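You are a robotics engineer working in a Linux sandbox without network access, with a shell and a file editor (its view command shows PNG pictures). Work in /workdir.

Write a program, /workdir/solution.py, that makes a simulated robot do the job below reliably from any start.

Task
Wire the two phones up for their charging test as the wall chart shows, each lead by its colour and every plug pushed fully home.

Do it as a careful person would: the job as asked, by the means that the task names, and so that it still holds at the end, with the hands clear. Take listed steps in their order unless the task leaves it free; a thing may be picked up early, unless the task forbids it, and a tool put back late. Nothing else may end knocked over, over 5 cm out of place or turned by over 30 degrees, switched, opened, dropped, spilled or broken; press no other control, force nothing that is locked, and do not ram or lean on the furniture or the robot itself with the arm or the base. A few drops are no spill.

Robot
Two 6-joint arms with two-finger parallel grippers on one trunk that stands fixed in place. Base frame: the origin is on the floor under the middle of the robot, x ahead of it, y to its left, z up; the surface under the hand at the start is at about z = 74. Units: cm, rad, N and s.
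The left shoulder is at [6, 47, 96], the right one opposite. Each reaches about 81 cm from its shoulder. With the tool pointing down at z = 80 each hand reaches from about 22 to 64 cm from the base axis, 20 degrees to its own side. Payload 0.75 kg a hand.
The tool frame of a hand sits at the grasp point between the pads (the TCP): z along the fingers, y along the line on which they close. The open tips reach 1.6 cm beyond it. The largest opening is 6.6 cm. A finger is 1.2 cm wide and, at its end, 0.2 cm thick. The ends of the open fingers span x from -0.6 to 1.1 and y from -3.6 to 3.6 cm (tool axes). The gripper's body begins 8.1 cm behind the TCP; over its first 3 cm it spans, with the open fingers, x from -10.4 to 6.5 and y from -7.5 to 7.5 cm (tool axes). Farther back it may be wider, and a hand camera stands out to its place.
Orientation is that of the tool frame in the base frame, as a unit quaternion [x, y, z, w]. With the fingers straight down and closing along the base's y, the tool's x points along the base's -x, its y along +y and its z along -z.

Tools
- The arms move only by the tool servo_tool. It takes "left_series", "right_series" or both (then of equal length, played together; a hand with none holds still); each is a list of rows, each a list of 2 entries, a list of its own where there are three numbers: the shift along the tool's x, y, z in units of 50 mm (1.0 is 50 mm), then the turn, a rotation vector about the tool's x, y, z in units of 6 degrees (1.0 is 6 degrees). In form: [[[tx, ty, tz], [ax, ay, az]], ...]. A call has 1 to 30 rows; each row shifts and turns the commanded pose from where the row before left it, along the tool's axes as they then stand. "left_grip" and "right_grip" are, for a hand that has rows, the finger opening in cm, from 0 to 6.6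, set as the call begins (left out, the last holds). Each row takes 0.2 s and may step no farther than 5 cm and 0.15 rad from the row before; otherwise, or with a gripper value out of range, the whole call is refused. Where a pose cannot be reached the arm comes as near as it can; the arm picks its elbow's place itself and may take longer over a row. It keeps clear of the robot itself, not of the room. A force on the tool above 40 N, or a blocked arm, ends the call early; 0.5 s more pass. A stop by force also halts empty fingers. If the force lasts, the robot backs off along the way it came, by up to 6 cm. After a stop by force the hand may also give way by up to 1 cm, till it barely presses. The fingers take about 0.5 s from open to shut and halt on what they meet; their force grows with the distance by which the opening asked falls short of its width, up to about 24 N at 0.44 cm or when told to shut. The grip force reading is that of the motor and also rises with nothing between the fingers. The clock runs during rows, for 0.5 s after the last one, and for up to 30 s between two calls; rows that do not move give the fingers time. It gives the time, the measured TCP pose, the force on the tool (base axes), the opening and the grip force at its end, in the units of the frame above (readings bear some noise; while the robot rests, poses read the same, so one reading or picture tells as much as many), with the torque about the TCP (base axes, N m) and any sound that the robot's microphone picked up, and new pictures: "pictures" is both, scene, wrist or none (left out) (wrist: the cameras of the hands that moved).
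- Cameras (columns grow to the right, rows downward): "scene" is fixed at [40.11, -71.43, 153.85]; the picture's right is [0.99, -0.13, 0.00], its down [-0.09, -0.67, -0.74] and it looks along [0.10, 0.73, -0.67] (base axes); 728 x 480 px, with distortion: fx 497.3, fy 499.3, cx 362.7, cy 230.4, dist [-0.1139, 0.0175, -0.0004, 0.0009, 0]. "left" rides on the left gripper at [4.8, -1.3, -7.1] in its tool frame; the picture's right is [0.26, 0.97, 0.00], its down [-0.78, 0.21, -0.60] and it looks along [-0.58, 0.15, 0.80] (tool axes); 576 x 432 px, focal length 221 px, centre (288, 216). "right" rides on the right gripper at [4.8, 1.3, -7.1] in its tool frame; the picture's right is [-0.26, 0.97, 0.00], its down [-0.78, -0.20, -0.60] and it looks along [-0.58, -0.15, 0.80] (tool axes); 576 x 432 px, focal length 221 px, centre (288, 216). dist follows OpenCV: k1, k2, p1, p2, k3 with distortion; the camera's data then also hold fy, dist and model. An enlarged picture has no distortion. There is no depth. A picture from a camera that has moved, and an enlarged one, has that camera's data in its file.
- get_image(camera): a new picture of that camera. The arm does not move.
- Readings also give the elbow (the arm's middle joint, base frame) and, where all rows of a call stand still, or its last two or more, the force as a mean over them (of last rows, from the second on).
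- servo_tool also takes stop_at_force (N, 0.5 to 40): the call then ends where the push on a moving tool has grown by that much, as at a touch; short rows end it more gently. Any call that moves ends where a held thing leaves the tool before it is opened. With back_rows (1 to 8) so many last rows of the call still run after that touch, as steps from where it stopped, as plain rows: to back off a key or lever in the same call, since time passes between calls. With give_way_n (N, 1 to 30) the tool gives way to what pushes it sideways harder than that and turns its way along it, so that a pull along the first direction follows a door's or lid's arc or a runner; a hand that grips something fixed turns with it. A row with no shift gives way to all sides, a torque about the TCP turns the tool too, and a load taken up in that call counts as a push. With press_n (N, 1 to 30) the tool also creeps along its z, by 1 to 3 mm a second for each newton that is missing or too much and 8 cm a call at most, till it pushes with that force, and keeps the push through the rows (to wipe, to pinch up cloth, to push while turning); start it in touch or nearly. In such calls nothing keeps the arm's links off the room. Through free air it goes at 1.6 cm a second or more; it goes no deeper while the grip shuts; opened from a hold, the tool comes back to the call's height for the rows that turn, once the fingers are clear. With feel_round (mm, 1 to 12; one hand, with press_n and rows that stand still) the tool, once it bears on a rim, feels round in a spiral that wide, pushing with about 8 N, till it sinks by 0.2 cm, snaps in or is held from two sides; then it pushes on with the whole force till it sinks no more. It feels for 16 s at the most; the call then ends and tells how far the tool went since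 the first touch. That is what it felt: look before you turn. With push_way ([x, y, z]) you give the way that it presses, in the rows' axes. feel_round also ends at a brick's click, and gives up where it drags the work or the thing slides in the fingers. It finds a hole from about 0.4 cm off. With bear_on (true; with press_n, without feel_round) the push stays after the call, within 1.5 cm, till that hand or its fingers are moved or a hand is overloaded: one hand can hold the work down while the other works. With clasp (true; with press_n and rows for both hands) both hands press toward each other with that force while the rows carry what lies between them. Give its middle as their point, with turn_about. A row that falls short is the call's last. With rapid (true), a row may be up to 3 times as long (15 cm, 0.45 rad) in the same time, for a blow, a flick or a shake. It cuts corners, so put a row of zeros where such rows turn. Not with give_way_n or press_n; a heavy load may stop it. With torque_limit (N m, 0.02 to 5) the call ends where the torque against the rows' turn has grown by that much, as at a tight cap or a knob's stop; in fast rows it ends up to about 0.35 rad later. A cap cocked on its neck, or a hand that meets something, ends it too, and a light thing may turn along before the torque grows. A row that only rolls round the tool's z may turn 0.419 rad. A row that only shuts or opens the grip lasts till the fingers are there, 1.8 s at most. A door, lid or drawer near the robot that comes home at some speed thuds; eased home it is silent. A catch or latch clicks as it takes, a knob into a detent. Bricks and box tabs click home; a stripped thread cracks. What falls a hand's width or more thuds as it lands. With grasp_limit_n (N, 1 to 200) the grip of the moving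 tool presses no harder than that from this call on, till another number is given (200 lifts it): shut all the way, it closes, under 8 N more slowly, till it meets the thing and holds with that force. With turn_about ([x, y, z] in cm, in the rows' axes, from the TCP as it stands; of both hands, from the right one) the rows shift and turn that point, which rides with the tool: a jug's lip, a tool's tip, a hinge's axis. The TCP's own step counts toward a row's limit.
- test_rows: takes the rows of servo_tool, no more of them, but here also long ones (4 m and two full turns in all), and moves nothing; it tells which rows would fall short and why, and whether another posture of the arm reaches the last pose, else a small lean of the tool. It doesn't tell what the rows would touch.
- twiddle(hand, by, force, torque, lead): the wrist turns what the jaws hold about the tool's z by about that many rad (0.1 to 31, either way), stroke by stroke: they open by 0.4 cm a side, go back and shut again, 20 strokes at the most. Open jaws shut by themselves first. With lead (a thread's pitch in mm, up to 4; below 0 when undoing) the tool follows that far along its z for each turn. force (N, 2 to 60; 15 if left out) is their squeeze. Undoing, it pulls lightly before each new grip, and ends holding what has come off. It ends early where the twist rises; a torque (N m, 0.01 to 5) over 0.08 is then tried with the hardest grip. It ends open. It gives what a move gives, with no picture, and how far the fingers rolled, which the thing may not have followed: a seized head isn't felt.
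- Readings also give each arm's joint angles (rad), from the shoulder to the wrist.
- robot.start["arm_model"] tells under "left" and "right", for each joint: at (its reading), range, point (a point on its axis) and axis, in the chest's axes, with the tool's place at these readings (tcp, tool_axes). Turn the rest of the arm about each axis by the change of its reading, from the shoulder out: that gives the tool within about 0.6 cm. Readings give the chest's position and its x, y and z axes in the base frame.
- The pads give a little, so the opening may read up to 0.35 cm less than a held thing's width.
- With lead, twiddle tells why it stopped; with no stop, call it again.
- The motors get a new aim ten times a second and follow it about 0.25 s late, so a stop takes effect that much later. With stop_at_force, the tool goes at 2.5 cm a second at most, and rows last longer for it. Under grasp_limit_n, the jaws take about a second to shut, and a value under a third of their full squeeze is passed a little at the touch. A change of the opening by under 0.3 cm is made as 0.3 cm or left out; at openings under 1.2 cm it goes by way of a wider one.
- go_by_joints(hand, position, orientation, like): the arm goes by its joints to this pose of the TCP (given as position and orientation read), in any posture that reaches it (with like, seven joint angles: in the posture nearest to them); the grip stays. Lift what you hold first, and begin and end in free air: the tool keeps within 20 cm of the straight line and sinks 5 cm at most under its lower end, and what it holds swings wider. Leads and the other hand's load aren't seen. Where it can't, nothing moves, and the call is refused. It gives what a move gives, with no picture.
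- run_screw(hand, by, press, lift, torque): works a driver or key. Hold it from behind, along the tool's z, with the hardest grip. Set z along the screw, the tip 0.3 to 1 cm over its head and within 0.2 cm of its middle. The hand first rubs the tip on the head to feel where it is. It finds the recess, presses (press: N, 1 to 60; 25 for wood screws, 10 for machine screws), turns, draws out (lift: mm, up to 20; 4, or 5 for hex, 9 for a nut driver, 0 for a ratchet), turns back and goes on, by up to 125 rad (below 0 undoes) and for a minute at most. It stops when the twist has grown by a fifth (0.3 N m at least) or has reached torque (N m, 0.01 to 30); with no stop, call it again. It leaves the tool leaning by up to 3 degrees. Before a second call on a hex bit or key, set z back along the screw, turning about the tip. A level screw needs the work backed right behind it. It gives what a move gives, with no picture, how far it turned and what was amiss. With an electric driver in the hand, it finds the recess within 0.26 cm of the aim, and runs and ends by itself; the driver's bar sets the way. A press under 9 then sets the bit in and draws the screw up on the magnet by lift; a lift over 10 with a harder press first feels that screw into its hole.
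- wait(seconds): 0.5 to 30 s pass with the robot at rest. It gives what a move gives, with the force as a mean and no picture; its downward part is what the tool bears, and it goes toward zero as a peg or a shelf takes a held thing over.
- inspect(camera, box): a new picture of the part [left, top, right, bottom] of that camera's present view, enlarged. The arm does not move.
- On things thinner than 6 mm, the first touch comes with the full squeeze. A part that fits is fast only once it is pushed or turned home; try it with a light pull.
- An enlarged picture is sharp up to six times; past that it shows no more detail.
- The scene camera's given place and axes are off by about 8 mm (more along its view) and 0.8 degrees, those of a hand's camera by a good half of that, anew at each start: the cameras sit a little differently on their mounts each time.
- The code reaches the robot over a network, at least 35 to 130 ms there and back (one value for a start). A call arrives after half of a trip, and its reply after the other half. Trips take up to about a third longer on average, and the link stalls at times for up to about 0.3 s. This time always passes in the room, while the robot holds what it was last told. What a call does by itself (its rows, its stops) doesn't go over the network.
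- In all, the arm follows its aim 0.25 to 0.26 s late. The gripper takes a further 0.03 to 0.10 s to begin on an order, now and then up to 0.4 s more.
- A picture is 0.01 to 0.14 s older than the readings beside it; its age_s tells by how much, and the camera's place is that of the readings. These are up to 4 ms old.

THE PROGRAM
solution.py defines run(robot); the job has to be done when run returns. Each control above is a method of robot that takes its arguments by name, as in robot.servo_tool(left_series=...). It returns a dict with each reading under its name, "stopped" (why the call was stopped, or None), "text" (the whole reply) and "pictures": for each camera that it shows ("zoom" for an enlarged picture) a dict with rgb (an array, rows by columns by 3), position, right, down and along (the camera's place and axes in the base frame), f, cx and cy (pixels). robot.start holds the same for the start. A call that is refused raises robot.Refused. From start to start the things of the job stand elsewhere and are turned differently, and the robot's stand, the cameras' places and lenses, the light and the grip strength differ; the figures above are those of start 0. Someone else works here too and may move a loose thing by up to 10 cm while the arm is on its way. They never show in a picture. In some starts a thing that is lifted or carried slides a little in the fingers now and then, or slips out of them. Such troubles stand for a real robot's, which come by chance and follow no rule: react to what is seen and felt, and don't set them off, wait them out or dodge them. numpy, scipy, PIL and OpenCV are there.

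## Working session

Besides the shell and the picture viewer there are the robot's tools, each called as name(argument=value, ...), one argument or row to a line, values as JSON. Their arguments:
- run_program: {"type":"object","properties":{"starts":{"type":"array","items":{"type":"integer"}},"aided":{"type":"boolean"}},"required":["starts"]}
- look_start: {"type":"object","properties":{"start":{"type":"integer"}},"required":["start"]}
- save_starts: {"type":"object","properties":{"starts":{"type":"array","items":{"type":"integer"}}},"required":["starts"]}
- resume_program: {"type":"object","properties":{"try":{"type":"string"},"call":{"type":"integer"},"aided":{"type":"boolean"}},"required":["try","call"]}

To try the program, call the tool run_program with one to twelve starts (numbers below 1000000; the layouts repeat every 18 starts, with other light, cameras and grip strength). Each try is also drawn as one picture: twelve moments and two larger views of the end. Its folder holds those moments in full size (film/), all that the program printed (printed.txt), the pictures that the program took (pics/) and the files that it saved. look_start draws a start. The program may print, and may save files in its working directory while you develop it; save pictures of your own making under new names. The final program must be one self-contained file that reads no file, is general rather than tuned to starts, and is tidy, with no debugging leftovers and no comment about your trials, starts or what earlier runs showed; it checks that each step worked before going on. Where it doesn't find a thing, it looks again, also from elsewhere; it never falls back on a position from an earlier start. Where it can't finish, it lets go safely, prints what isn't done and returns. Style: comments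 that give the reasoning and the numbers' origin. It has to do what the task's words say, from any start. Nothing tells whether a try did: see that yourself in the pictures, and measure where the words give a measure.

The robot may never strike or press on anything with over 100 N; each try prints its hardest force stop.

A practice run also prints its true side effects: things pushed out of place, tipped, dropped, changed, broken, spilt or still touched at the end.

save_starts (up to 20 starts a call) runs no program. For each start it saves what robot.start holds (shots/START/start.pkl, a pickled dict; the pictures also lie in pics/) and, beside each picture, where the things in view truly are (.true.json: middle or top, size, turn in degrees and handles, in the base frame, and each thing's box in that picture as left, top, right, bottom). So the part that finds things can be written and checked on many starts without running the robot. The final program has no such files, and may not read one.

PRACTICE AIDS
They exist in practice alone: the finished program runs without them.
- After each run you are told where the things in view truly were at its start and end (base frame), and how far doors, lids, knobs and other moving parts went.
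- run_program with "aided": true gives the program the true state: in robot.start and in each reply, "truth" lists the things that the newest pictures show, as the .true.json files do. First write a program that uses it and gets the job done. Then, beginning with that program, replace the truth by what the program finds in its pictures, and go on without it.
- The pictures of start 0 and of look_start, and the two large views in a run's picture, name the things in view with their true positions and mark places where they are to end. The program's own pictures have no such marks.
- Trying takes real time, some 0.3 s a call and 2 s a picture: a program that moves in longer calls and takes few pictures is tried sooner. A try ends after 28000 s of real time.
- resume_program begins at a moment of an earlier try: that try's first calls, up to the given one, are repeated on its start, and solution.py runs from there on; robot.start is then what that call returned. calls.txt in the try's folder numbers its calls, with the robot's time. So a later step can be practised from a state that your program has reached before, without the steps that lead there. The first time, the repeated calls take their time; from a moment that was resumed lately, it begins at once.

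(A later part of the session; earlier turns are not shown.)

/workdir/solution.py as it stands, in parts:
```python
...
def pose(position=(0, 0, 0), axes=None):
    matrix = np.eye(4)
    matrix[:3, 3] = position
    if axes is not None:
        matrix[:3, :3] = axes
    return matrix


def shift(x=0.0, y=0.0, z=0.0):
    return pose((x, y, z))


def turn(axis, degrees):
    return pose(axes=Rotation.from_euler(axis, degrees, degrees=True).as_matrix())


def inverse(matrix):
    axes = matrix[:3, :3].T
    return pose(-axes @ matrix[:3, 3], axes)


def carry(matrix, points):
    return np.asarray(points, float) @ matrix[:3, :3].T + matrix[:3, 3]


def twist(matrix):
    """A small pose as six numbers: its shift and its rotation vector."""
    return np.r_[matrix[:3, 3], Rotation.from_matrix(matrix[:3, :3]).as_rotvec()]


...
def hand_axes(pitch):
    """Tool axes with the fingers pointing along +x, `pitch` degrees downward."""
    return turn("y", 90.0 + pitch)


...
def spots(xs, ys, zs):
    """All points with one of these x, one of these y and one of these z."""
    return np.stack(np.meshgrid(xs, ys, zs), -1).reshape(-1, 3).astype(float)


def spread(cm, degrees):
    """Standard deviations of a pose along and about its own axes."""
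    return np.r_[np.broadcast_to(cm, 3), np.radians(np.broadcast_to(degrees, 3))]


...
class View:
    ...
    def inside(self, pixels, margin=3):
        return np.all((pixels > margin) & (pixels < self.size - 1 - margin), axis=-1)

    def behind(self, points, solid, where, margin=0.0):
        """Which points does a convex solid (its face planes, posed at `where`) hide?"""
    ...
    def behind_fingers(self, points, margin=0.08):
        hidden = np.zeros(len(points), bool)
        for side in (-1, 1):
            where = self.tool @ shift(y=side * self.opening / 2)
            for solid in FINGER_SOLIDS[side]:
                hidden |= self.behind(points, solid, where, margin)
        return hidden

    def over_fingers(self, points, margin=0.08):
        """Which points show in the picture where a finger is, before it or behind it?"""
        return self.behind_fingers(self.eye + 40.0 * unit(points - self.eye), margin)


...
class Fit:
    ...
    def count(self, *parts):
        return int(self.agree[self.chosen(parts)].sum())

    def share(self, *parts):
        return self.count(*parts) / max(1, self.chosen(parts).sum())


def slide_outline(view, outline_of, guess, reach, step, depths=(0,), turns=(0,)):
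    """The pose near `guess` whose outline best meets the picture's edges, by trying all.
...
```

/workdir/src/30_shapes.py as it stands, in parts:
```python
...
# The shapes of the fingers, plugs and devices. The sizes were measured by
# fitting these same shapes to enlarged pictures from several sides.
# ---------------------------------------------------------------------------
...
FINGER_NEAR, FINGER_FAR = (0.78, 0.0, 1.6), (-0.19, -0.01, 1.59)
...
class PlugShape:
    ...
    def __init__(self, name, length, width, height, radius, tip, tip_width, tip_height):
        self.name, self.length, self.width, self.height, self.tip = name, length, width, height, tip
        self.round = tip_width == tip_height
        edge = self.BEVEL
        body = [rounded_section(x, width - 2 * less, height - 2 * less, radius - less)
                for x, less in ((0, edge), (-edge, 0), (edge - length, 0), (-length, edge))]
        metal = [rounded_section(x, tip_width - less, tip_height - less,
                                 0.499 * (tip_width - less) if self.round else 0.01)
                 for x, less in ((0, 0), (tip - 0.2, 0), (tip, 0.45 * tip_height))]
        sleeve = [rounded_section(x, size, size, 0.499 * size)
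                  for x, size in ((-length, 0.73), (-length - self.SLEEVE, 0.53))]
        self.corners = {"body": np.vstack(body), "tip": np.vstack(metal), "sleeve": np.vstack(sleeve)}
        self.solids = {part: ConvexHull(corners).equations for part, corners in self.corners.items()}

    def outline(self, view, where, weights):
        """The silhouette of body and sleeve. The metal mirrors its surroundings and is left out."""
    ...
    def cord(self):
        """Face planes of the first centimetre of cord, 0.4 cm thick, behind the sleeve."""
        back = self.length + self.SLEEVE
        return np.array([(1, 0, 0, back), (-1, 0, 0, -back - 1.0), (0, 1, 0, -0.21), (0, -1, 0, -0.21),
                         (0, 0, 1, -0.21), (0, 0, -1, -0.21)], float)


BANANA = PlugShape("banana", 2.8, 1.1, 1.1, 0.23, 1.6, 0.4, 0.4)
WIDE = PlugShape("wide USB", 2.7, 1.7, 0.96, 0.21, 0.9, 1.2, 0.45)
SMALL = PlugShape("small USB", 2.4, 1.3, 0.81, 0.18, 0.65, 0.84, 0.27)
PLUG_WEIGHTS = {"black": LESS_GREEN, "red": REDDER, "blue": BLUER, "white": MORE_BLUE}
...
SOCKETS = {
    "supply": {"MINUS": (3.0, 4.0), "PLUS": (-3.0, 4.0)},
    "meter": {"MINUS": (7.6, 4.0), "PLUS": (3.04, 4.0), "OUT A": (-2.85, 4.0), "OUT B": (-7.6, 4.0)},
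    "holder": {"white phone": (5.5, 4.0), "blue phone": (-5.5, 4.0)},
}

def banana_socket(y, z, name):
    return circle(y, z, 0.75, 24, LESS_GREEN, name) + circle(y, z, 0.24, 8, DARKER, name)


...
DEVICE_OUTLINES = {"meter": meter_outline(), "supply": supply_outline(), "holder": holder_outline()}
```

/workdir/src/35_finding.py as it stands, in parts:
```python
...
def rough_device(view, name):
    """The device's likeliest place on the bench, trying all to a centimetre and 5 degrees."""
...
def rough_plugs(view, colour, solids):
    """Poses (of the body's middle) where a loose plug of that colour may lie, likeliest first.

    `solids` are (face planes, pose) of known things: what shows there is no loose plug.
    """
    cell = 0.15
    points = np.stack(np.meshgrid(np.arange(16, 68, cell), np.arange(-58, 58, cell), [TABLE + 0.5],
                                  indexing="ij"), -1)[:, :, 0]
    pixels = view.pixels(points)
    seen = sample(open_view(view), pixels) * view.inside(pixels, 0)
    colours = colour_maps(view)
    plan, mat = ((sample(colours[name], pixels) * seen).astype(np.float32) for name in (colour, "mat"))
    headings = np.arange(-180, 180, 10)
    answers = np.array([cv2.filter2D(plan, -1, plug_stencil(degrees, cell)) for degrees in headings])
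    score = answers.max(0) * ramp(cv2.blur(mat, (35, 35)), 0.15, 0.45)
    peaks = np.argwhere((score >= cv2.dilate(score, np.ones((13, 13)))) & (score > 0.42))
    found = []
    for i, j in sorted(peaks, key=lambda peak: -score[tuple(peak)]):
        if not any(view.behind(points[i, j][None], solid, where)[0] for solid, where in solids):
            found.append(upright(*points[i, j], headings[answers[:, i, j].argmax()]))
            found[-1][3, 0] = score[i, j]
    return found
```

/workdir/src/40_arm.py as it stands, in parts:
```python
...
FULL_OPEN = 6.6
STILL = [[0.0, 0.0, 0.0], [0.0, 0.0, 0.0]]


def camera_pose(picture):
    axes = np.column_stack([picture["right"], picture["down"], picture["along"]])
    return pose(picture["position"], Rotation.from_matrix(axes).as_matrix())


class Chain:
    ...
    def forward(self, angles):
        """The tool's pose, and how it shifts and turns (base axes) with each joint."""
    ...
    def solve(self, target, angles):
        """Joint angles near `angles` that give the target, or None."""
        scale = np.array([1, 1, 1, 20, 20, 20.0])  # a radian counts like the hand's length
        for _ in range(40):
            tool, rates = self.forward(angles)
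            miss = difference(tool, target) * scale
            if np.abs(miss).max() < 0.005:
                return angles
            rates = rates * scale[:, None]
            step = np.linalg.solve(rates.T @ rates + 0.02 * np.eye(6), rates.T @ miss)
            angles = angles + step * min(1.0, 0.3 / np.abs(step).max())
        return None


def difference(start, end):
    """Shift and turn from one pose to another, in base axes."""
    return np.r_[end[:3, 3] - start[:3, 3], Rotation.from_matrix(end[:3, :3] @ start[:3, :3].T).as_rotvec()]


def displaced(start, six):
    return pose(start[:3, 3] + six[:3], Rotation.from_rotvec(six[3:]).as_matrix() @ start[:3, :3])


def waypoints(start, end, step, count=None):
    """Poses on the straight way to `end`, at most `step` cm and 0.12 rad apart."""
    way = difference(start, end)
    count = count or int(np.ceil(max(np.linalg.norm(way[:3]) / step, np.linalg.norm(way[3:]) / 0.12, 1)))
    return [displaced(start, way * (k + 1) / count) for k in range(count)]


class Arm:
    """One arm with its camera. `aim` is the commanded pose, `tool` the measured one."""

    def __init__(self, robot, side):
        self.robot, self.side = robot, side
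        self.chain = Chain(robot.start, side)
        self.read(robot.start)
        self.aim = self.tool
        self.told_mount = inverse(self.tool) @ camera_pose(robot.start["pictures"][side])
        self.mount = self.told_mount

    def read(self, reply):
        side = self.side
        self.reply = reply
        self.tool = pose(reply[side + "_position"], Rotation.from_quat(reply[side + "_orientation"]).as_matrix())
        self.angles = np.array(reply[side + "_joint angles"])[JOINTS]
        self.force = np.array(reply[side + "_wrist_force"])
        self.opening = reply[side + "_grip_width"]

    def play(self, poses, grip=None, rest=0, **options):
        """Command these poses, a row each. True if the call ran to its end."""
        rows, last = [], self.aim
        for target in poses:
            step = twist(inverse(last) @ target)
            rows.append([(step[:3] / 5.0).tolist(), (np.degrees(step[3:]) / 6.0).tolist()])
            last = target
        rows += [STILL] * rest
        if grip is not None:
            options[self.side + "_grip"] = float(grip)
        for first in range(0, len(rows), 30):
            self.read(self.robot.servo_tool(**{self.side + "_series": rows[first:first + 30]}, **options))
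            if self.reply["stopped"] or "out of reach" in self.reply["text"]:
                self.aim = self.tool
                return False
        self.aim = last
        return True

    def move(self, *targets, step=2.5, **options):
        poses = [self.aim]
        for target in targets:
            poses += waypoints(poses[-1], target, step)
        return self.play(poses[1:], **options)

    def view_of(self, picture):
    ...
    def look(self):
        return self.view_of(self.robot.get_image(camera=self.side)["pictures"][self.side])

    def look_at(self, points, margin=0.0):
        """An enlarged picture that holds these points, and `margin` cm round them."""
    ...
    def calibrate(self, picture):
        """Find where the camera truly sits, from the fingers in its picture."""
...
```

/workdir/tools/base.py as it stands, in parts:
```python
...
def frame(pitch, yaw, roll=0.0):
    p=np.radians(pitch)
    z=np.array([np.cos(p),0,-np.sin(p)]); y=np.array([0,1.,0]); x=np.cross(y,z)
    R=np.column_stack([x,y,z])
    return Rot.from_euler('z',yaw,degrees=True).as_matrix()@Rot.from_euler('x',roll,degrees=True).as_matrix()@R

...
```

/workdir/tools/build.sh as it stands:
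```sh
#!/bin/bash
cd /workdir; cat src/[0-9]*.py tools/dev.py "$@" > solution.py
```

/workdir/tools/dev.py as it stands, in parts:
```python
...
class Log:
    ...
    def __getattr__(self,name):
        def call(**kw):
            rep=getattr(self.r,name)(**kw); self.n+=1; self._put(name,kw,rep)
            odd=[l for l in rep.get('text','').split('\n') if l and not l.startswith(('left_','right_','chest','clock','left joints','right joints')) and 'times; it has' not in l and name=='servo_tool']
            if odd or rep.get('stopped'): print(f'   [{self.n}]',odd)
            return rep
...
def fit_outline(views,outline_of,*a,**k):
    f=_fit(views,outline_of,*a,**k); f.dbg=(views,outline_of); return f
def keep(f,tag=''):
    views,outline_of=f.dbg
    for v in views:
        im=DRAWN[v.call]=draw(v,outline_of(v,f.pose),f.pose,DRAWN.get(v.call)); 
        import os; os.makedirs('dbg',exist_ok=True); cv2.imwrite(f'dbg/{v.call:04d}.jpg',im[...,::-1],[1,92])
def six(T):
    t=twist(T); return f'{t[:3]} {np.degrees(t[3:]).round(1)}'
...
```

run_program(
  starts=[2,25],
)

```text
start 2: the program ran to its end; ended at 125 s after 36 calls; force stops 0; side effects: none; picture: runs/011_start2/film.png
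truly, at the start (base frame, cm): red lead middle [29.6, 0.0, 74.3]; red banana plug middle [41.8, -2.6, 74.5], turned -121.0 degrees; red banana plug middle [37.7, -9.5, 74.5], turned -121.0 degrees; black lead middle [34.0, 10.6, 74.3]; black banana plug middle [46.4, 11.9, 74.5], turned -103.0 degrees; black banana plug middle [44.7, 4.1, 74.5], turned -103.0 degrees; blue lead middle [27.1, -17.4, 74.2]; blue wide usb plug middle [39.0, -15.1, 74.5], turned -99.0 degrees; blue small usb plug middle [37.8, -23.0, 74.4], turned -99.0 degrees; white lead middle [30.0, -33.2, 74.2]; white wide usb plug middle [41.6, -29.6, 74.5], turned -92.0 degrees; white small usb plug middle [41.3, -37.6, 74.4], turned -92.0 degrees; charge meter middle [58.0, -9.5, 78.8], turned -90.0 degrees; bench supply middle [63.8, 11.0, 81.5], turned -77.0 degrees; phone holder middle [61.3, -33.0, 76.3], turned -98.0 degrees
truly, at the end (base frame, cm): red lead middle [29.6, 0.0, 74.3]; red banana plug middle [41.8, -2.6, 74.5], turned -121.0 degrees; red banana plug middle [37.7, -9.5, 74.5], turned -121.0 degrees; black lead middle [34.0, 10.6, 74.3]; black banana plug middle [46.4, 11.9, 74.5], turned -103.0 degrees; black banana plug middle [44.7, 4.1, 74.5], turned -103.0 degrees; blue lead middle [27.1, -17.4, 74.2]; blue wide usb plug middle [39.0, -15.1, 74.5], turned -99.0 degrees; blue small usb plug middle [37.8, -23.0, 74.4], turned -99.0 degrees; white lead middle [30.0, -33.2, 74.2]; white wide usb plug middle [41.6, -29.6, 74.5], turned -92.0 degrees; white small usb plug middle [41.3, -37.6, 74.4], turned -92.0 degrees; bench supply middle [63.8, 11.0, 81.5], turned -77.0 degrees; charge meter middle [58.0, -9.5, 78.8], turned -90.0 degrees; phone holder middle [61.3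, -33.0, 76.3], turned -98.0 degrees
per cm [-17.83  15.57 -27.33   5.77   0.73 -23.41]
cart4 mean [-0.35  0.02  0.23] sd [0.04 0.06 0.12] q mean [  4.1 -10.8   9.7   3.5   2.2   5.8] sd [1.  1.8 2.4 1.6 2.1 2.5]
j1 mean [-0.17  0.17  0.26] sd [0.08 0.11 0.08] q mean [ -0.1 -13.4  14.3   1.6  -4.    8.7] sd [1.9 3.8 5.8 3.  2.8 4. ]
j3 mean [-0.31  0.02  0.3 ] sd [0.06 0.04 0.05] q mean [  3.8 -13.   12.    1.6  -1.1   5.2] sd [1.2 2.6 4.3 2.3 3.1 4. ]
j8 mean [-0.32  0.03  0.4 ] sd [0.06 0.08 0.03] q mean [  3.8 -15.5  13.3   1.7  -1.9   5.3] sd [1.8 3.2 5.5 3.  4.8 3.2]
degauss mean [-0.05  0.17 -0.13] sd [0.04 0.09 0.13] q mean [-2.  -0.7  3.7  3.9  2.1 -2.1] sd [0.8 2.2 2.6 3.2 3.1 2.5]

start 25: the program ran to its end; ended at 122 s after 36 calls; force stops 0; side effects: none; picture: runs/011_start25/film.png
truly, at the start (base frame, cm): red lead middle [32.0, -6.8, 74.3]; red banana plug middle [43.3, -1.8, 74.5], turned -90.0 degrees; red banana plug middle [44.3, -9.8, 74.5], turned -84.0 degrees; black lead middle [30.2, 11.9, 74.3]; black banana plug middle [42.4, 14.3, 74.5], turned -98.0 degrees; black banana plug middle [41.4, 6.4, 74.5], turned -98.0 degrees; blue lead middle [25.8, -8.0, 74.3]; blue wide usb plug middle [38.1, -7.2, 74.5], turned -106.0 degrees; blue small usb plug middle [35.6, -14.7, 74.4], turned -102.0 degrees; white lead middle [30.9, -25.1, 74.2]; white wide usb plug middle [42.9, -23.6, 74.5], turned -102.0 degrees; white small usb plug middle [41.3, -31.4, 74.4], turned -102.0 degrees; bench supply middle [60.5, 14.5, 81.5], turned -92.0 degrees; charge meter middle [58.1, -4.5, 78.8], turned -87.0 degrees; phone holder middle [57.5, -29.4, 76.3], turned -92.0 degrees
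truly, at the end (base frame, cm): red lead middle [32.0, -6.8, 74.3]; red banana plug middle [43.3, -1.8, 74.5], turned -90.0 degrees; red banana plug middle [44.3, -9.8, 74.5], turned -84.0 degrees; black lead middle [30.2, 11.9, 74.3]; black banana plug middle [42.4, 14.3, 74.5], turned -98.0 degrees; black banana plug middle [41.4, 6.4, 74.5], turned -98.0 degrees; blue lead middle [25.8, -8.0, 74.3]; blue wide usb plug middle [38.1, -7.2, 74.5], turned -106.0 degrees; blue small usb plug middle [35.6, -14.7, 74.4], turned -102.0 degrees; white lead middle [30.9, -25.1, 74.2]; white wide usb plug middle [42.9, -23.6, 74.5], turned -102.0 degrees; white small usb plug middle [41.3, -31.4, 74.4], turned -102.0 degrees; bench supply middle [60.5, 14.5, 81.5], turned -92.0 degrees; charge meter middle [58.1, -4.5, 78.8], turned -87.0 degrees; phone holder middle [57.5, -29.4, 76.3], turned -92.0 degrees
per cm [-17.83  15.59 -27.36   5.79   0.74 -23.42]
cart4 mean [-0.36 -0.07  0.2 ] sd [0.03 0.04 0.03] q mean [ 5.8 -8.   6.4  1.9  3.6  3.3] sd [0.6 1.8 3.4 2.1 2.3 1.7]
j1 mean [-0.24  0.09  0.25] sd [0.05 0.04 0.03] q mean [  2.4 -10.6   9.7   0.9   1.6   3.3] sd [0.8 2.8 5.6 2.  4.8 2.6]
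j3 mean [-0.35 -0.06  0.23] sd [0.04 0.04 0.04] q mean [ 5.1 -9.8  8.2  2.8  1.4  3.5] sd [1.3 1.1 2.5 2.9 1.9 3.3]
j8 mean [-0.37 -0.01  0.29] sd [0.03 0.04 0.04] q mean [  5.  -12.9  12.2   1.5  -0.5   2.8] sd [1.  2.6 4.1 1.9 3.6 2.9]
degauss mean [-0.08  0.11 -0.18] sd [0.05 0.07 0.1 ] q mean [-1.3  0.8  2.5  5.4  2.1 -3. ] sd [1.  1.9 2.2 2.5 3.2 1.3]
```

```bash
cd /workdir
python3 - <<'E'
s=open('src/40_arm.py').read()
s=s.replace('''STILL = [[0.0, 0.0, 0.0], [0.0, 0.0, 0.0]]
''','''STILL = [[0.0, 0.0, 0.0], [0.0, 0.0, 0.0]]
# N m per rad: force readings against the joints' lag, with the tool held fast.
STIFFNESS = np.array([77.0, 210.0, 160.0, 50.0, 95.0, 12.0])
# Friction leaves a joint 5 to 15 mrad behind its command. A run-up of three
# times that is sure to take up the lag from one side.
RUN_UP = np.array([0.02, 0.045, 0.045, 0.02, 0.025, 0.025])
''')
s=s.replace('''            angles = angles + step * min(1.0, 0.3 / np.abs(step).max())
        return None
''','''            angles = angles + step * min(1.0, 0.3 / np.abs(step).max())
        return None

    def ease(self, poses, angles):
        """How well the arm can follow these poses: 1 at best, 0 or less if it cannot.

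        It must stay off the joints' limits, the stretched elbow and the
        straight wrist, where the forearm would have to spin round.
        """
        worst = 1.0
        for target in poses:
            angles = self.solve(target, angles)
            if angles is None:
                return 0.0
            room = np.minimum(angles - self.limits[:, 0], self.limits[:, 1] - angles).min()
            worst = min(worst, (room - 0.05) / 0.25, (angles[2] - 0.3) / 0.5, (angles[4] - 0.1) / 0.3)
            if worst <= 0:
                break
        return worst
''')
s=s.replace('''class Arm:''','''def route(start, targets, step):
    poses = [start]
    for target in targets:
        poses += waypoints(poses[-1], target, step)
    return poses[1:]


class Setback(Exception):
    """A step did not work; the text says which."""


class Arm:''')
s=s.replace('''        self.mount = self.told_mount

''','''        self.mount = self.told_mount
        self.sounds = ""

''',1)
s=s.replace('''            if self.reply["stopped"] or''','''            self.sounds += "".join(text for text in self.reply["text"].splitlines() if text.startswith("heard"))
            if self.reply["stopped"] or''')
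s=s.replace('''        poses = [self.aim]
        for target in targets:
            poses += waypoints(poses[-1], target, step)
        return self.play(poses[1:], **options)
''','''        return self.play(route(self.aim, targets, step), **options)

    def joints_for(self, target):
        angles = self.chain.solve(target, self.angles)
        if angles is None:
            raise Setback("the place is out of reach")
        return angles

    def arrive(self, aim, way, distance):
        """Come to `aim` along the direction `way`, from `distance` cm before it.

        Each joint comes briskly and always from the same side. Its lag is then
        the same each time, to half a millimetre at the tool, and so an error
        that was seen after one arrival can be taken off the next aim.
        """
        angles = self.joints_for(aim)
        travel = np.linalg.solve(self.chain.forward(angles)[1], np.r_[way * distance, 0, 0, 0])
        extra = np.sign(travel) * np.maximum(RUN_UP - np.abs(travel), 0)
        poses = [self.chain.forward(angles - travel * left - extra * left ** 2)[0] for left in (1, 1, 2 / 3, 1 / 3, 0)]
        # The chain's pose for these angles is a hair off the aim; the last row is the aim itself.
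        return self.play(route(self.aim, poses[:-1] + [aim], 2.5), rest=3)

    def pushing(self, point, force):
        """The aim at which the soft joints push with `force` (N) at `point`, from where they stand.

        A plain step ahead would push mostly along the arm, not along the step.
        """
        angles = self.joints_for(self.tool)
        tool, rates = self.chain.forward(angles)
        torques = rates.T @ np.r_[force, np.cross(point - tool[:3, 3], force)] / 100.0
        return self.chain.forward(angles + torques / STIFFNESS)[0]
''')
open('src/40_arm.py','w').write(s)

s=open('src/35_finding.py').read()
s=s.replace("            found[-1][3, 0] = score[i, j]\n","").replace("(score > 0.42))","(score > (0.5 if colour == \"black\" else 0.62)))")
open('src/35_finding.py','w').write(s)

s=open('src/30_shapes.py').read()
s=s.replace('''def banana_socket(''','''# Depth, half width and height of each device.
DEVICE_SIZES = {"supply": (19.6, 6.3, 15.0), "meter": (14.0, 10.0, 9.6), "holder": (15.2, 11.0, 4.7)}


def box_solid(low, high):
    return np.c_[np.vstack([np.eye(3), -np.eye(3)]), np.r_[np.negative(high), low]]


DEVICE_SOLIDS = {name: box_solid((0, -half, 0), (depth, half, height))
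                 for name, (depth, half, height) in DEVICE_SIZES.items()}


def banana_socket(''')
s=s.replace('''        self.solids = {part: ConvexHull(corners).equations for part, corners in self.corners.items()}
''','''        self.solids = {part: ConvexHull(corners).equations for part, corners in self.corners.items()}
        self.box = spots((-length - self.SLEEVE, tip), (-width / 2, width / 2), (-height / 2, height / 2))
''')
open('src/30_shapes.py','w').write(s)
E
cat > src/50_job.py <<'E'

# ---------------------------------------------------------------------------
# The job.
# ---------------------------------------------------------------------------


class End:
    """One end of a lead, and the socket that the wall chart gives it."""

    def __init__(self, colour, shape, device, socket):
        self.colour, self.shape, self.device, self.socket = colour, shape, device, socket
        self.place = shift(0, *SOCKETS[device][socket])
        self.home = False
        self.tries = 0

    def __str__(self):
        return f"{self.colour} {self.shape.name} plug into {self.device} {self.socket}"

    def outline(self, view, where):
        """The plug's edges that can be seen past the fingers."""
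        outline = self.shape.outline(view, where, PLUG_WEIGHTS[self.colour])
        points = carry(where, outline.points)
        # A black plug has no edge to show where a black finger is behind it.
        return outline[~(view.over_fingers(points) if self.colour == "black" else view.behind_fingers(points, 0.03))]

    def outline_at_socket(self, view, where):
        """Without the shoulder, which is lost against a socket of the plug's own colour."""
        outline = self.outline(view, where)
        return outline if self.shape is WIDE else outline[outline.points[:, 0] < -0.5]

    def grip(self, pitch):
        """The tool's pose in the plug's frame: finger ends level with its underside, well behind the shoulder."""
        axes = hand_axes(pitch)
        corner = np.array([0.85 - self.shape.length, 0, -self.shape.height / 2])
        return pose(corner - carry(axes, FINGER_NEAR), axes[:3, :3])


def wall_chart():
    return [End("black", BANANA, "supply", "MINUS"), End("black", BANANA, "meter", "MINUS"),
            End("red", BANANA, "supply", "PLUS"), End("red", BANANA, "meter", "PLUS"),
            End("blue", WIDE, "meter", "OUT B"), End("blue", SMALL, "holder", "blue phone"),
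            End("white", WIDE, "meter", "OUT A"), End("white", SMALL, "holder", "white phone")]


DOWN = np.array([0.0, 0.0, -1.0])
CARRY_HEIGHT = 6.5  # of a plug's axis: over the plugs that are in, yet no long fall if it slips
# The fingers' backs stand upright at a pitch of 70 degrees. They must keep off
# the meter's front, and off the knobs that stand 1.3 cm out above the supply's sockets.
STEEPEST = {"supply": 58, "meter": 68, "holder": 78}
FLATTEST = 44  # lower, the gripper's body would sweep the leads on the table
# Points on the fingers, the rail that they slide on and the bracket above it, in tool axes.
HAND_POINTS = np.vstack([spots((-0.2, 0.8), (-1.9, 1.9), 1.6), spots((-1.5, 1.5), (-3.0, 3.0), -2.0),
                         spots((-2.7, 3.0), (-4.0, 4.0), -5.2), spots((-3.5, 3.5), np.linspace(-7.5, 7.5, 5), -8.1),
                         spots((-10.4, -7.0, 6.5), (-2.5, 2.5), -8.6)])


class Hand(Arm):
    """An arm at work on the bench.

    Its readings are off by degrees and centimetres, in a way of its own. So
    it keeps its own idea of where the devices are, and renews that from close
    by, where it sees the plug and the socket in one picture.
    """

    def __init__(self, robot, side):
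        super().__init__(robot, side)
        self.sign = 1 if side == "left" else -1
        self.parking = shift(28, 42 * self.sign, 104) @ hand_axes(90)
        self.parked = False
        self.devices = {}
        self.held = None  # the plug's pose in the tool's frame

    def go(self, *targets, **options):
        if not self.move(*targets, **options):
            raise Setback("the arm was held up on its way")

    def rise(self):
        """Back away from the devices and up, from wherever the hand is."""
        x, y, z = self.tool[:3, 3]
        if z < 93:
            back = shift(x=-min(3.0, max(0.0, x - 40))) @ self.tool
            self.move(shift(z=1.5) @ back, shift(x=-1, z=min(9.0, 94 - z)) @ back)

    def park(self):
        if not self.parked:
            self.rise()
            self.move(shift(30, self.tool[1, 3], 102) @ hand_axes(90), self.parking, step=4, grip=FULL_OPEN)
            self.parked = True

    def look_from(self, x, y, z, pitch):
        """Bring the camera to this place and take a whole picture."""
        self.rise()
        axes = hand_axes(pitch)
        self.move(pose((x, y, z) - carry(axes, self.mount[:3, 3]), axes[:3, :3]), step=4, rest=2,
                  grip=FULL_OPEN if self.held is None else None)
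        return self.look()

    def socket(self, end):
        return self.devices[end.device] @ end.place

    def device_outline(self, name, plugs=()):
        """A device's edges that neither the fingers nor these (shape, pose) plugs hide."""
        def outline_of(view, where):
            outline = DEVICE_OUTLINES[name]
            points = carry(where, outline.points)
            hidden = view.behind_fingers(points, 0.12)
            for shape, place in plugs:
                for solid in (*shape.solids.values(), shape.cord()):
                    hidden |= view.behind(points, solid, place, 0.08)
            return outline[~hidden]
        return outline_of

    def spot_device(self, view, name):
        """Seek a device all over a whole picture. True if it is found."""
        outline_of = self.device_outline(name)
        guess = slide_outline(view, outline_of, rough_device(view, name), 2.1, 0.3, (-3, -1.5, 0, 1.5, 3),
                              range(-24, 25, 6) if name == "supply" else range(-12, 13, 4))
        fit = fit_outline([view], outline_of, guess, spread(1.5, (4, 4, 5)), 0.5)
        keep(fit); note(self, "spot", name, six(fit.pose), fit.share(), fit.count())  #dev
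        found = fit.share() > 0.62 and fit.count() > 70
        if found:
            self.devices[name] = fit.pose
        return found

    def survey(self, names, y):
        """Find these devices, looking at their fronts from y first and then from elsewhere."""
        missing = list(names)
        for aside in (0, 14, -14, 26, -26):
            if missing and -20 <= (y + aside) * self.sign <= 45:
                view = self.look_from(29, y + aside, 101, 58 if (y + aside) * self.sign < 15 else 68)
                missing = [name for name in missing if not self.spot_device(view, name)]
        return not missing

    def clearance(self, tool):
        """The least distance (cm) from the hand at this pose to a device."""
        points = carry(tool, HAND_POINTS)
        gaps = [(carry(inverse(where), points) @ DEVICE_SOLIDS[name][:, :3].T + DEVICE_SOLIDS[name][:, 3]).max(1).min()
                for name, where in self.devices.items()]
        return min(gaps, default=10.0)

    def see_plug(self, end, guess, reach, margin, turns=(0,)):
        """Look closely for a plug that lies near `guess`; its pose, or None."""
        view = self.look_at(carry(guess, end.shape.box), margin)
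        start = slide_outline(view, end.outline, guess, reach, reach / 12, (-reach, 0, reach), turns)
        fit = fit_outline([view], end.outline, start, spread(1.0, (4, 4, 8)), 0.3)
        keep(fit); note(self, "plug", six(fit.pose), fit.share(), fit.count())  #dev
        return fit.pose if fit.share() > 0.55 and fit.count() > 25 else None

    def loose_plugs(self, end, view, obstacles):
        """The plugs for this end that lie on the table in a whole picture, each checked in an enlarged one."""
        found = []
        for middle in rough_plugs(view, end.colour, obstacles)[:4]:
            close = self.look_at(carry(middle, [(-3, -3, 0), (3, 3, 0), (-3, 3, 0), (3, -3, 0)]))
            fits = {}
            for shape in ((BANANA,) if end.shape is BANANA else (WIDE, SMALL)):
                rival = End(end.colour, shape, end.device, end.socket)
                guess = middle @ shift(x=shape.length / 2)
                start = slide_outline(close, rival.outline, guess, 0.8, 0.08, (-2, 0, 2), range(-12, 13, 6))
                fits[shape] = fit_outline([close], rival.outline, start, spread(1.0, (3, 3, 8)), 0.3)
                note(self, "loose", end.colour, shape.name, six(fits[shape].pose), fits[shape].share(), fits[shape].count())  #dev
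            best = max(fits, key=lambda shape: fits[shape].share())
            keep(fits[best])  #dev
            if best is end.shape and fits[best].share() > 0.7 and fits[best].count() > 45:
                found.append(fits[best].pose)
            if len(found) == (2 if end.shape is BANANA else 1):
                break
        return found

    def carrying(self, end, tool, held):
        """The tool's way from a plug on the table to the stand-off before its socket."""
        plug = tool @ held
        lifted = shift(z=CARRY_HEIGHT - end.shape.height / 2) @ tool
        before = self.socket(end) @ shift(-end.shape.tip - 7.0, 0, CARRY_HEIGHT - end.place[2, 3]) @ inverse(held)
        # Halfway the hand is drawn back from the devices, and tipped down to keep the wrist bent.
        between = displaced(lifted, difference(lifted, before) / 2)
        between[0, 3] = min(lifted[0, 3], before[0, 3])
        between = shift(z=0.7) @ between @ turn("y", max(0.0, 70 - pitch_of(between)))
        return [lifted, between, before] if np.linalg.norm(plug[:2, 3] - before[:2, 3]) > 8 else [lifted, before]

    def best_pitch(self, end, plug):
        """The pitch at which to take this plug and put it in, and how good that is (0 or less: impossible)."""
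        rest = self.chain.solve(shift(35, 15 * self.sign, 95) @ hand_axes(90), self.angles)
        best = (0.0, None)
        for pitch in range(STEEPEST[end.device], FLATTEST - 1, -4):
            grip = end.grip(pitch)
            taking, seated = plug @ grip, self.socket(end) @ grip
            way = [shift(z=8) @ taking, taking, *self.carrying(end, taking, inverse(grip)), seated]
            ease = self.chain.ease(route(self.chain.forward(rest)[0], way, 6.0), rest)
            merit = min(ease, self.clearance(taking) / 1.5) * (1 - abs(pitch - 58) / 80)
            if merit > best[0]:
                best = (merit, pitch)
        return best

    def take(self, end, plug, pitch):
        """Grip the plug that was seen at `plug`, and lift it a little."""
        grip = end.grip(pitch)
        self.go(shift(z=9) @ plug @ grip, step=3.5, rest=2, grip=end.shape.width + 2.0)
        plug = self.see_plug(end, plug, 2.4, 2.5, (-8, 0, 8))
        if plug is None:
            raise Setback("the plug is not where it was")
        aim = shift(z=2.2) @ plug @ grip
        for height in (2.2, -0.25):
            self.arrive(aim, DOWN, 3.0)
            plug = self.see_plug(end, plug, 0.8, 1.0)
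            if plug is None:
                raise Setback("the plug is not where it was")
            miss = twist(inverse(grip) @ inverse(plug) @ self.tool)
            note(self, "take", six(inverse(plug) @ self.tool @ inverse(grip)), self.force)  #dev
            aim = displaced(self.aim, difference(self.tool, shift(z=-0.25) @ plug @ grip))
        self.play([], grip=0, rest=5)
        self.held = inverse(self.tool) @ plug
        self.held[1, 3] = 0
        self.go(shift(z=3.5) @ self.tool, step=1.0, rest=2)
        self.see_held(end, end.outline, 0.6)

    def see_held(self, end, outline_of, reach, view=None):
        """Measure anew how the plug sits in the fingers."""
        if abs(self.opening - (end.shape.width - 0.12)) > 0.2:
            note(self, "opening", self.opening)  #dev
            raise Setback("the plug is not in the fingers")
        view = view or self.look_at(carry(self.tool @ self.held, end.shape.box), 0.6)
        guess = view.tool @ self.held
        fit = fit_outline([view], outline_of, guess, spread((reach, 0.1, reach), (2, 10 * reach, 2)), 0.15)
        if fit.share() < 0.75:
            for degrees in (0, -12, 12, -24, 24):
                pivoted = guess @ shift(x=-1.6) @ turn("y", degrees) @ shift(x=1.6)
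                start = slide_outline(view, outline_of, pivoted, 0.5, 0.05, (-0.5, 0, 0.5))
                other = fit_outline([view], outline_of, start, spread((0.4, 0.1, 0.4), (2, 6, 2)), 0.2)
                if other.count() > 1.15 * fit.count():
                    fit = other
        keep(fit); note(self, "held", six(end.grip(self.pitch) @ inverse(view.tool) @ fit.pose), fit.share(), fit.count(), self.opening)  #dev
        if fit.share() < 0.5 or fit.count() < 15:
            raise Setback("the plug cannot be made out in the fingers")
        self.held = inverse(view.tool) @ fit.pose

    def see_socket(self, end, reach, seated):
        """Measure the device anew, and the plug. Gives the pose of the plug's tip in the socket's frame."""
        socket = self.socket(end)
        view = self.look_at(carry(socket, [(0, -8, -3.5), (0, 8, -3.5), (0, 0, 3.5)]))
        plugs = [(other.shape, self.socket(other)) for other in seated if other.device == end.device]
        outline_of = self.device_outline(end.device, plugs + [(end.shape, view.tool @ self.held)])
        guess = self.devices[end.device]
        start = slide_outline(view, outline_of, guess, reach, reach / 10, np.linspace(-reach, reach, 5))
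        fit = fit_outline([view], outline_of, start, spread(reach, 0.5 + 1.2 * reach), max(0.15, reach / 4))
        keep(fit)  #dev
        if fit.share() < 0.6 or fit.count() < 15:
            note(self, "socket lost", fit.share(), fit.count())  #dev
            del self.devices[end.device]
            raise Setback("the device is not where it was")
        self.devices[end.device] = fit.pose
        self.see_held(end, end.outline_at_socket, 0.15)
        tip = inverse(self.socket(end)) @ view.tool @ self.held @ shift(x=end.shape.tip)
        note(self, "tip", six(tip), fit.share(), fit.count(), fit.count(end.socket), self.force)  #dev
        return tip

    def tool_at(self, end, depth):
        """The tool's pose with the plug in line with its socket and its tip `depth` cm inside."""
        return self.socket(end) @ shift(x=depth - end.shape.tip) @ inverse(self.held)

    def approach(self, end, depth):
        aim = displaced(self.aim, difference(self.tool, self.tool_at(end, depth)))
        if not self.arrive(aim, self.socket(end)[:3, 0], 2.0):
            raise Setback("the arm was held up before the socket")

    def insert(self, end, seated):
        """Bring the held plug to its socket and push it home."""
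        self.go(*self.carrying(end, shift(z=-3.5) @ self.tool, self.held), step=2.0, rest=2)
        self.see_socket(end, 2.5, seated)
        self.go(self.tool_at(end, -4.5), step=1.5)
        self.arrive(self.tool_at(end, -2.5), self.socket(end)[:3, 0], 2.0)
        self.see_socket(end, 1.0, seated)
        for _ in range(3):
            self.approach(end, -0.7)
            tip = self.see_socket(end, 0.4, seated)
            if np.hypot(*tip[1:3, 3]) < 0.12:
                break
        axis = self.socket(end)[:3, 0]
        self.approach(end, 0.5)
        tip = self.see_socket(end, 0.4, seated)
        if tip[0, 3] < 0.25:
            note(self, "FEEL")  #dev
            self.sounds = ""
            self.play([], rest=10, press_n=8, feel_round=3, push_way=(self.aim[:3, :3].T @ axis).tolist())
            self.aim = self.tool
            tip = self.see_socket(end, 0.6, seated)
            if tip[0, 3] < 0.25:
                raise Setback("the plug does not find the hole")
        for force in (6, 10, 13, 16, 19, 22):
            if "snap" in self.sounds:
                break
            before = self.tool
            self.move(self.pushing((self.tool @ self.held)[:3, 3], force * axis), step=1.0, rest=2)
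            note(self, "push", force, self.socket(end)[:3, :3].T @ (self.tool[:3, 3] - before[:3, 3]), self.socket(end)[:3, :3].T @ self.force, self.sounds)  #dev
        self.move(self.tool, step=1.0, rest=1)
        if "snap" not in self.sounds:
            self.see_socket(end, 1.0, seated)  #dev
            raise Setback("the plug does not snap home")

    def let_go(self, end):
        """Open the fingers and draw them back along the cord, clear of the knobs, then up."""
        back = -(self.tool @ self.held)[:3, 0]
        self.play([], grip=end.shape.width + 1.2, rest=3)
        self.held = None
        self.move(pose(1.5 * back) @ shift(z=0.8) @ self.tool, pose(4 * back) @ shift(z=5) @ self.tool, step=1.5, rest=2)


def pitch_of(tool):
    return float(np.degrees(np.arcsin(-tool[2, 2])))


class Job:
    def __init__(self, robot):
        self.hands = [Hand(robot, side) for side in ("left", "right")]
        self.ends = wall_chart()
        for hand in self.hands:
            hand.calibrate(robot.start["pictures"][hand.side])

    def use(self, hand):
        """Only one arm is over the bench at a time."""
        for other in self.hands:
            if other is not hand:
                other.park()
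        hand.parked = False
        return hand

    def seated(self):
        return [end for end in self.ends if end.home]

    def obstacles(self, hand):
        solids = [(box_solid((-0.8, -half - 0.8, 0), (depth + 0.8, half + 0.8, height + 0.5)), hand.devices[name])
                  for name, (depth, half, height) in DEVICE_SIZES.items() if name in hand.devices]
        plug = box_solid((-4.5, -1.6, -1.5), (0, 1.6, 1.5))
        return solids + [(plug, hand.socket(end)) for end in self.seated() if end.device in hand.devices]

    def find(self, hand, end):
        y = hand.socket(end)[1, 3]
        for x, aside in ((40, 0), (47, 12), (47, -12), (33, 0), (40, 26), (40, -26)):
            if -20 <= (y + aside) * hand.sign <= 48:
                view = hand.look_from(x, y + aside, 108, 100)
                plugs = hand.loose_plugs(end, view, self.obstacles(hand))
                if plugs:
                    # The supply stands left of the meter: it takes the left plug, so the lead isn't twisted.
                    return max(plugs, key=lambda plug: plug[1, 3] * (1 if end.device == "supply" else -1))
        raise Setback("the plug is not to be seen")

    def connect(self, end):
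        known = next(hand for hand in self.hands if end.device in hand.devices)
        hand = self.use(self.hands[0 if known.socket(end)[1, 3] > 0 else 1])
        if end.device not in hand.devices and not hand.survey([end.device], 8 * hand.sign):
            raise Setback("the device is not to be seen")
        plug = self.find(hand, end)
        merit, pitch = hand.best_pitch(end, plug)
        note(hand, "PLAN", end, merit, pitch); hand.pitch = pitch  #dev
        if pitch is None:
            raise Setback("the plug cannot be reached")
        try:
            hand.take(end, plug, pitch)
            hand.sounds = ""
            hand.insert(end, self.seated())
            end.home = True
        finally:
            if hand.held is not None:
                hand.let_go(end)

    def do(self):
        left, right = self.hands
        self.use(right).survey(["meter", "holder"], -10)
        self.use(left).survey(["meter", "supply"], 10)
        for end in self.ends:
            try:
                self.connect(end)
            except Setback as setback:
                print(f"Not done: {end}: {setback}.")
        for hand in self.hands:
            hand.park()


def run(robot):
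    robot = Log(robot)  #dev
    Job(robot).do()
    finish(robot)  #dev
E
cat >> tools/dev.py <<'E'
LOGF=None
def note(arm,*a):
    global LOGF
    LOGF=LOGF or open('notes.txt','w')
    print(arm.robot.n,arm.side[0].upper(),*[round(x,2) if isinstance(x,float) else x for x in a],file=LOGF,flush=True)
def finish(robot):
    robot.get_image(camera='scene')
E
sed -i "s/if odd or rep.get('stopped'): print(f'   \[{self.n}\]',odd)/odd=[l[:110] for l in odd if not l.startswith('stops so far')]\n            if odd and LOGF: print(f'   [{self.n}]',odd,file=LOGF,flush=True)/" tools/dev.py
tools/build.sh; python3 -c "exec(open('solution.py').read())"
```

```text
(no output)
```

run_program(
  starts=[0],
  aided=true,
)

```text
start 0: the program crashed; ended at 158 s after 126 calls; force stops 0; side effects: none; picture: runs/012_start0/film.png
truly, at the start (base frame, cm): red lead middle [30.4, 6.1, 74.3]; red banana plug middle [41.2, 12.4, 74.5], turned -79.0 degrees; red banana plug middle [42.8, 4.6, 74.5], turned -79.0 degrees; black lead middle [30.4, 30.5, 74.3]; black banana plug middle [42.8, 31.3, 74.5], turned -105.0 degrees; black banana plug middle [40.7, 23.6, 74.5], turned -105.0 degrees; blue lead middle [27.3, -7.2, 74.2]; blue wide usb plug middle [38.7, -3.1, 74.5], turned -90.0 degrees; blue small usb plug middle [38.8, -11.1, 74.4], turned -90.0 degrees; white lead middle [34.9, -19.7, 74.2]; white wide usb plug middle [46.7, -22.2, 74.5], turned -121.0 degrees; white small usb plug middle [42.6, -29.1, 74.4], turned -121.0 degrees; charge meter middle [58.0, 5.5, 78.8], turned -90.0 degrees; bench supply middle [60.4, 25.3, 81.5], turned -92.0 degrees; phone holder middle [61.3, -17.6, 76.3], turned -89.0 degrees
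truly, at the end (base frame, cm): red lead middle [39.0, 13.8, 75.4]; red banana plug middle [44.0, 24.7, 74.7], turned -52.0 degrees; red banana plug middle [53.4, 12.3, 77.9], turned -106.0 degrees; black lead middle [30.4, 30.5, 74.3]; black banana plug middle [42.8, 31.3, 74.5], turned -105.0 degrees; black banana plug middle [40.7, 23.6, 74.5], turned -105.0 degrees; blue lead middle [37.3, -17.4, 74.6]; blue wide usb plug middle [41.8, -3.0, 74.5], turned -40.0 degrees; blue small usb plug middle [51.5, -22.6, 74.7], turned -87.0 degrees; white lead middle [34.9, -19.7, 74.2]; white wide usb plug middle [46.7, -22.2, 74.5], turned -121.0 degrees; white small usb plug middle [42.6, -29.1, 74.4], turned -121.0 degrees; phone holder middle [61.3, -17.6, 76.3], turned -89.0 degrees; charge meter middle [60.9, 7.1, 78.8], turned -106.0 degrees; bench supply middle [60.4, 25.3, 81.5], turned -92.0 degrees
Not done: black banana plug into supply MINUS: the plug is not where it was.
Not done: black banana plug into meter MINUS: the plug is not where it was.
Not done: red banana plug into supply PLUS: the device is not where it was.
Not done: red banana plug into meter PLUS: the device is not where it was.
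Not done: blue wide USB plug into meter OUT B: the device is not where it was.
Not done: blue small USB plug into holder blue phone: the device is not where it was.
Traceback (most recent call last):
  File "solution.py", line 1175, in run
    Job(robot).do()
    ~~~~~~~~~~~~~^^
  File "solution.py", line 1166, in do
    self.connect(end)
    ~~~~~~~~~~~~^^^^^
  File "solution.py", line 1142, in connect
    known = next(hand for hand in self.hands if end.device in hand.devices)
StopIteration
```

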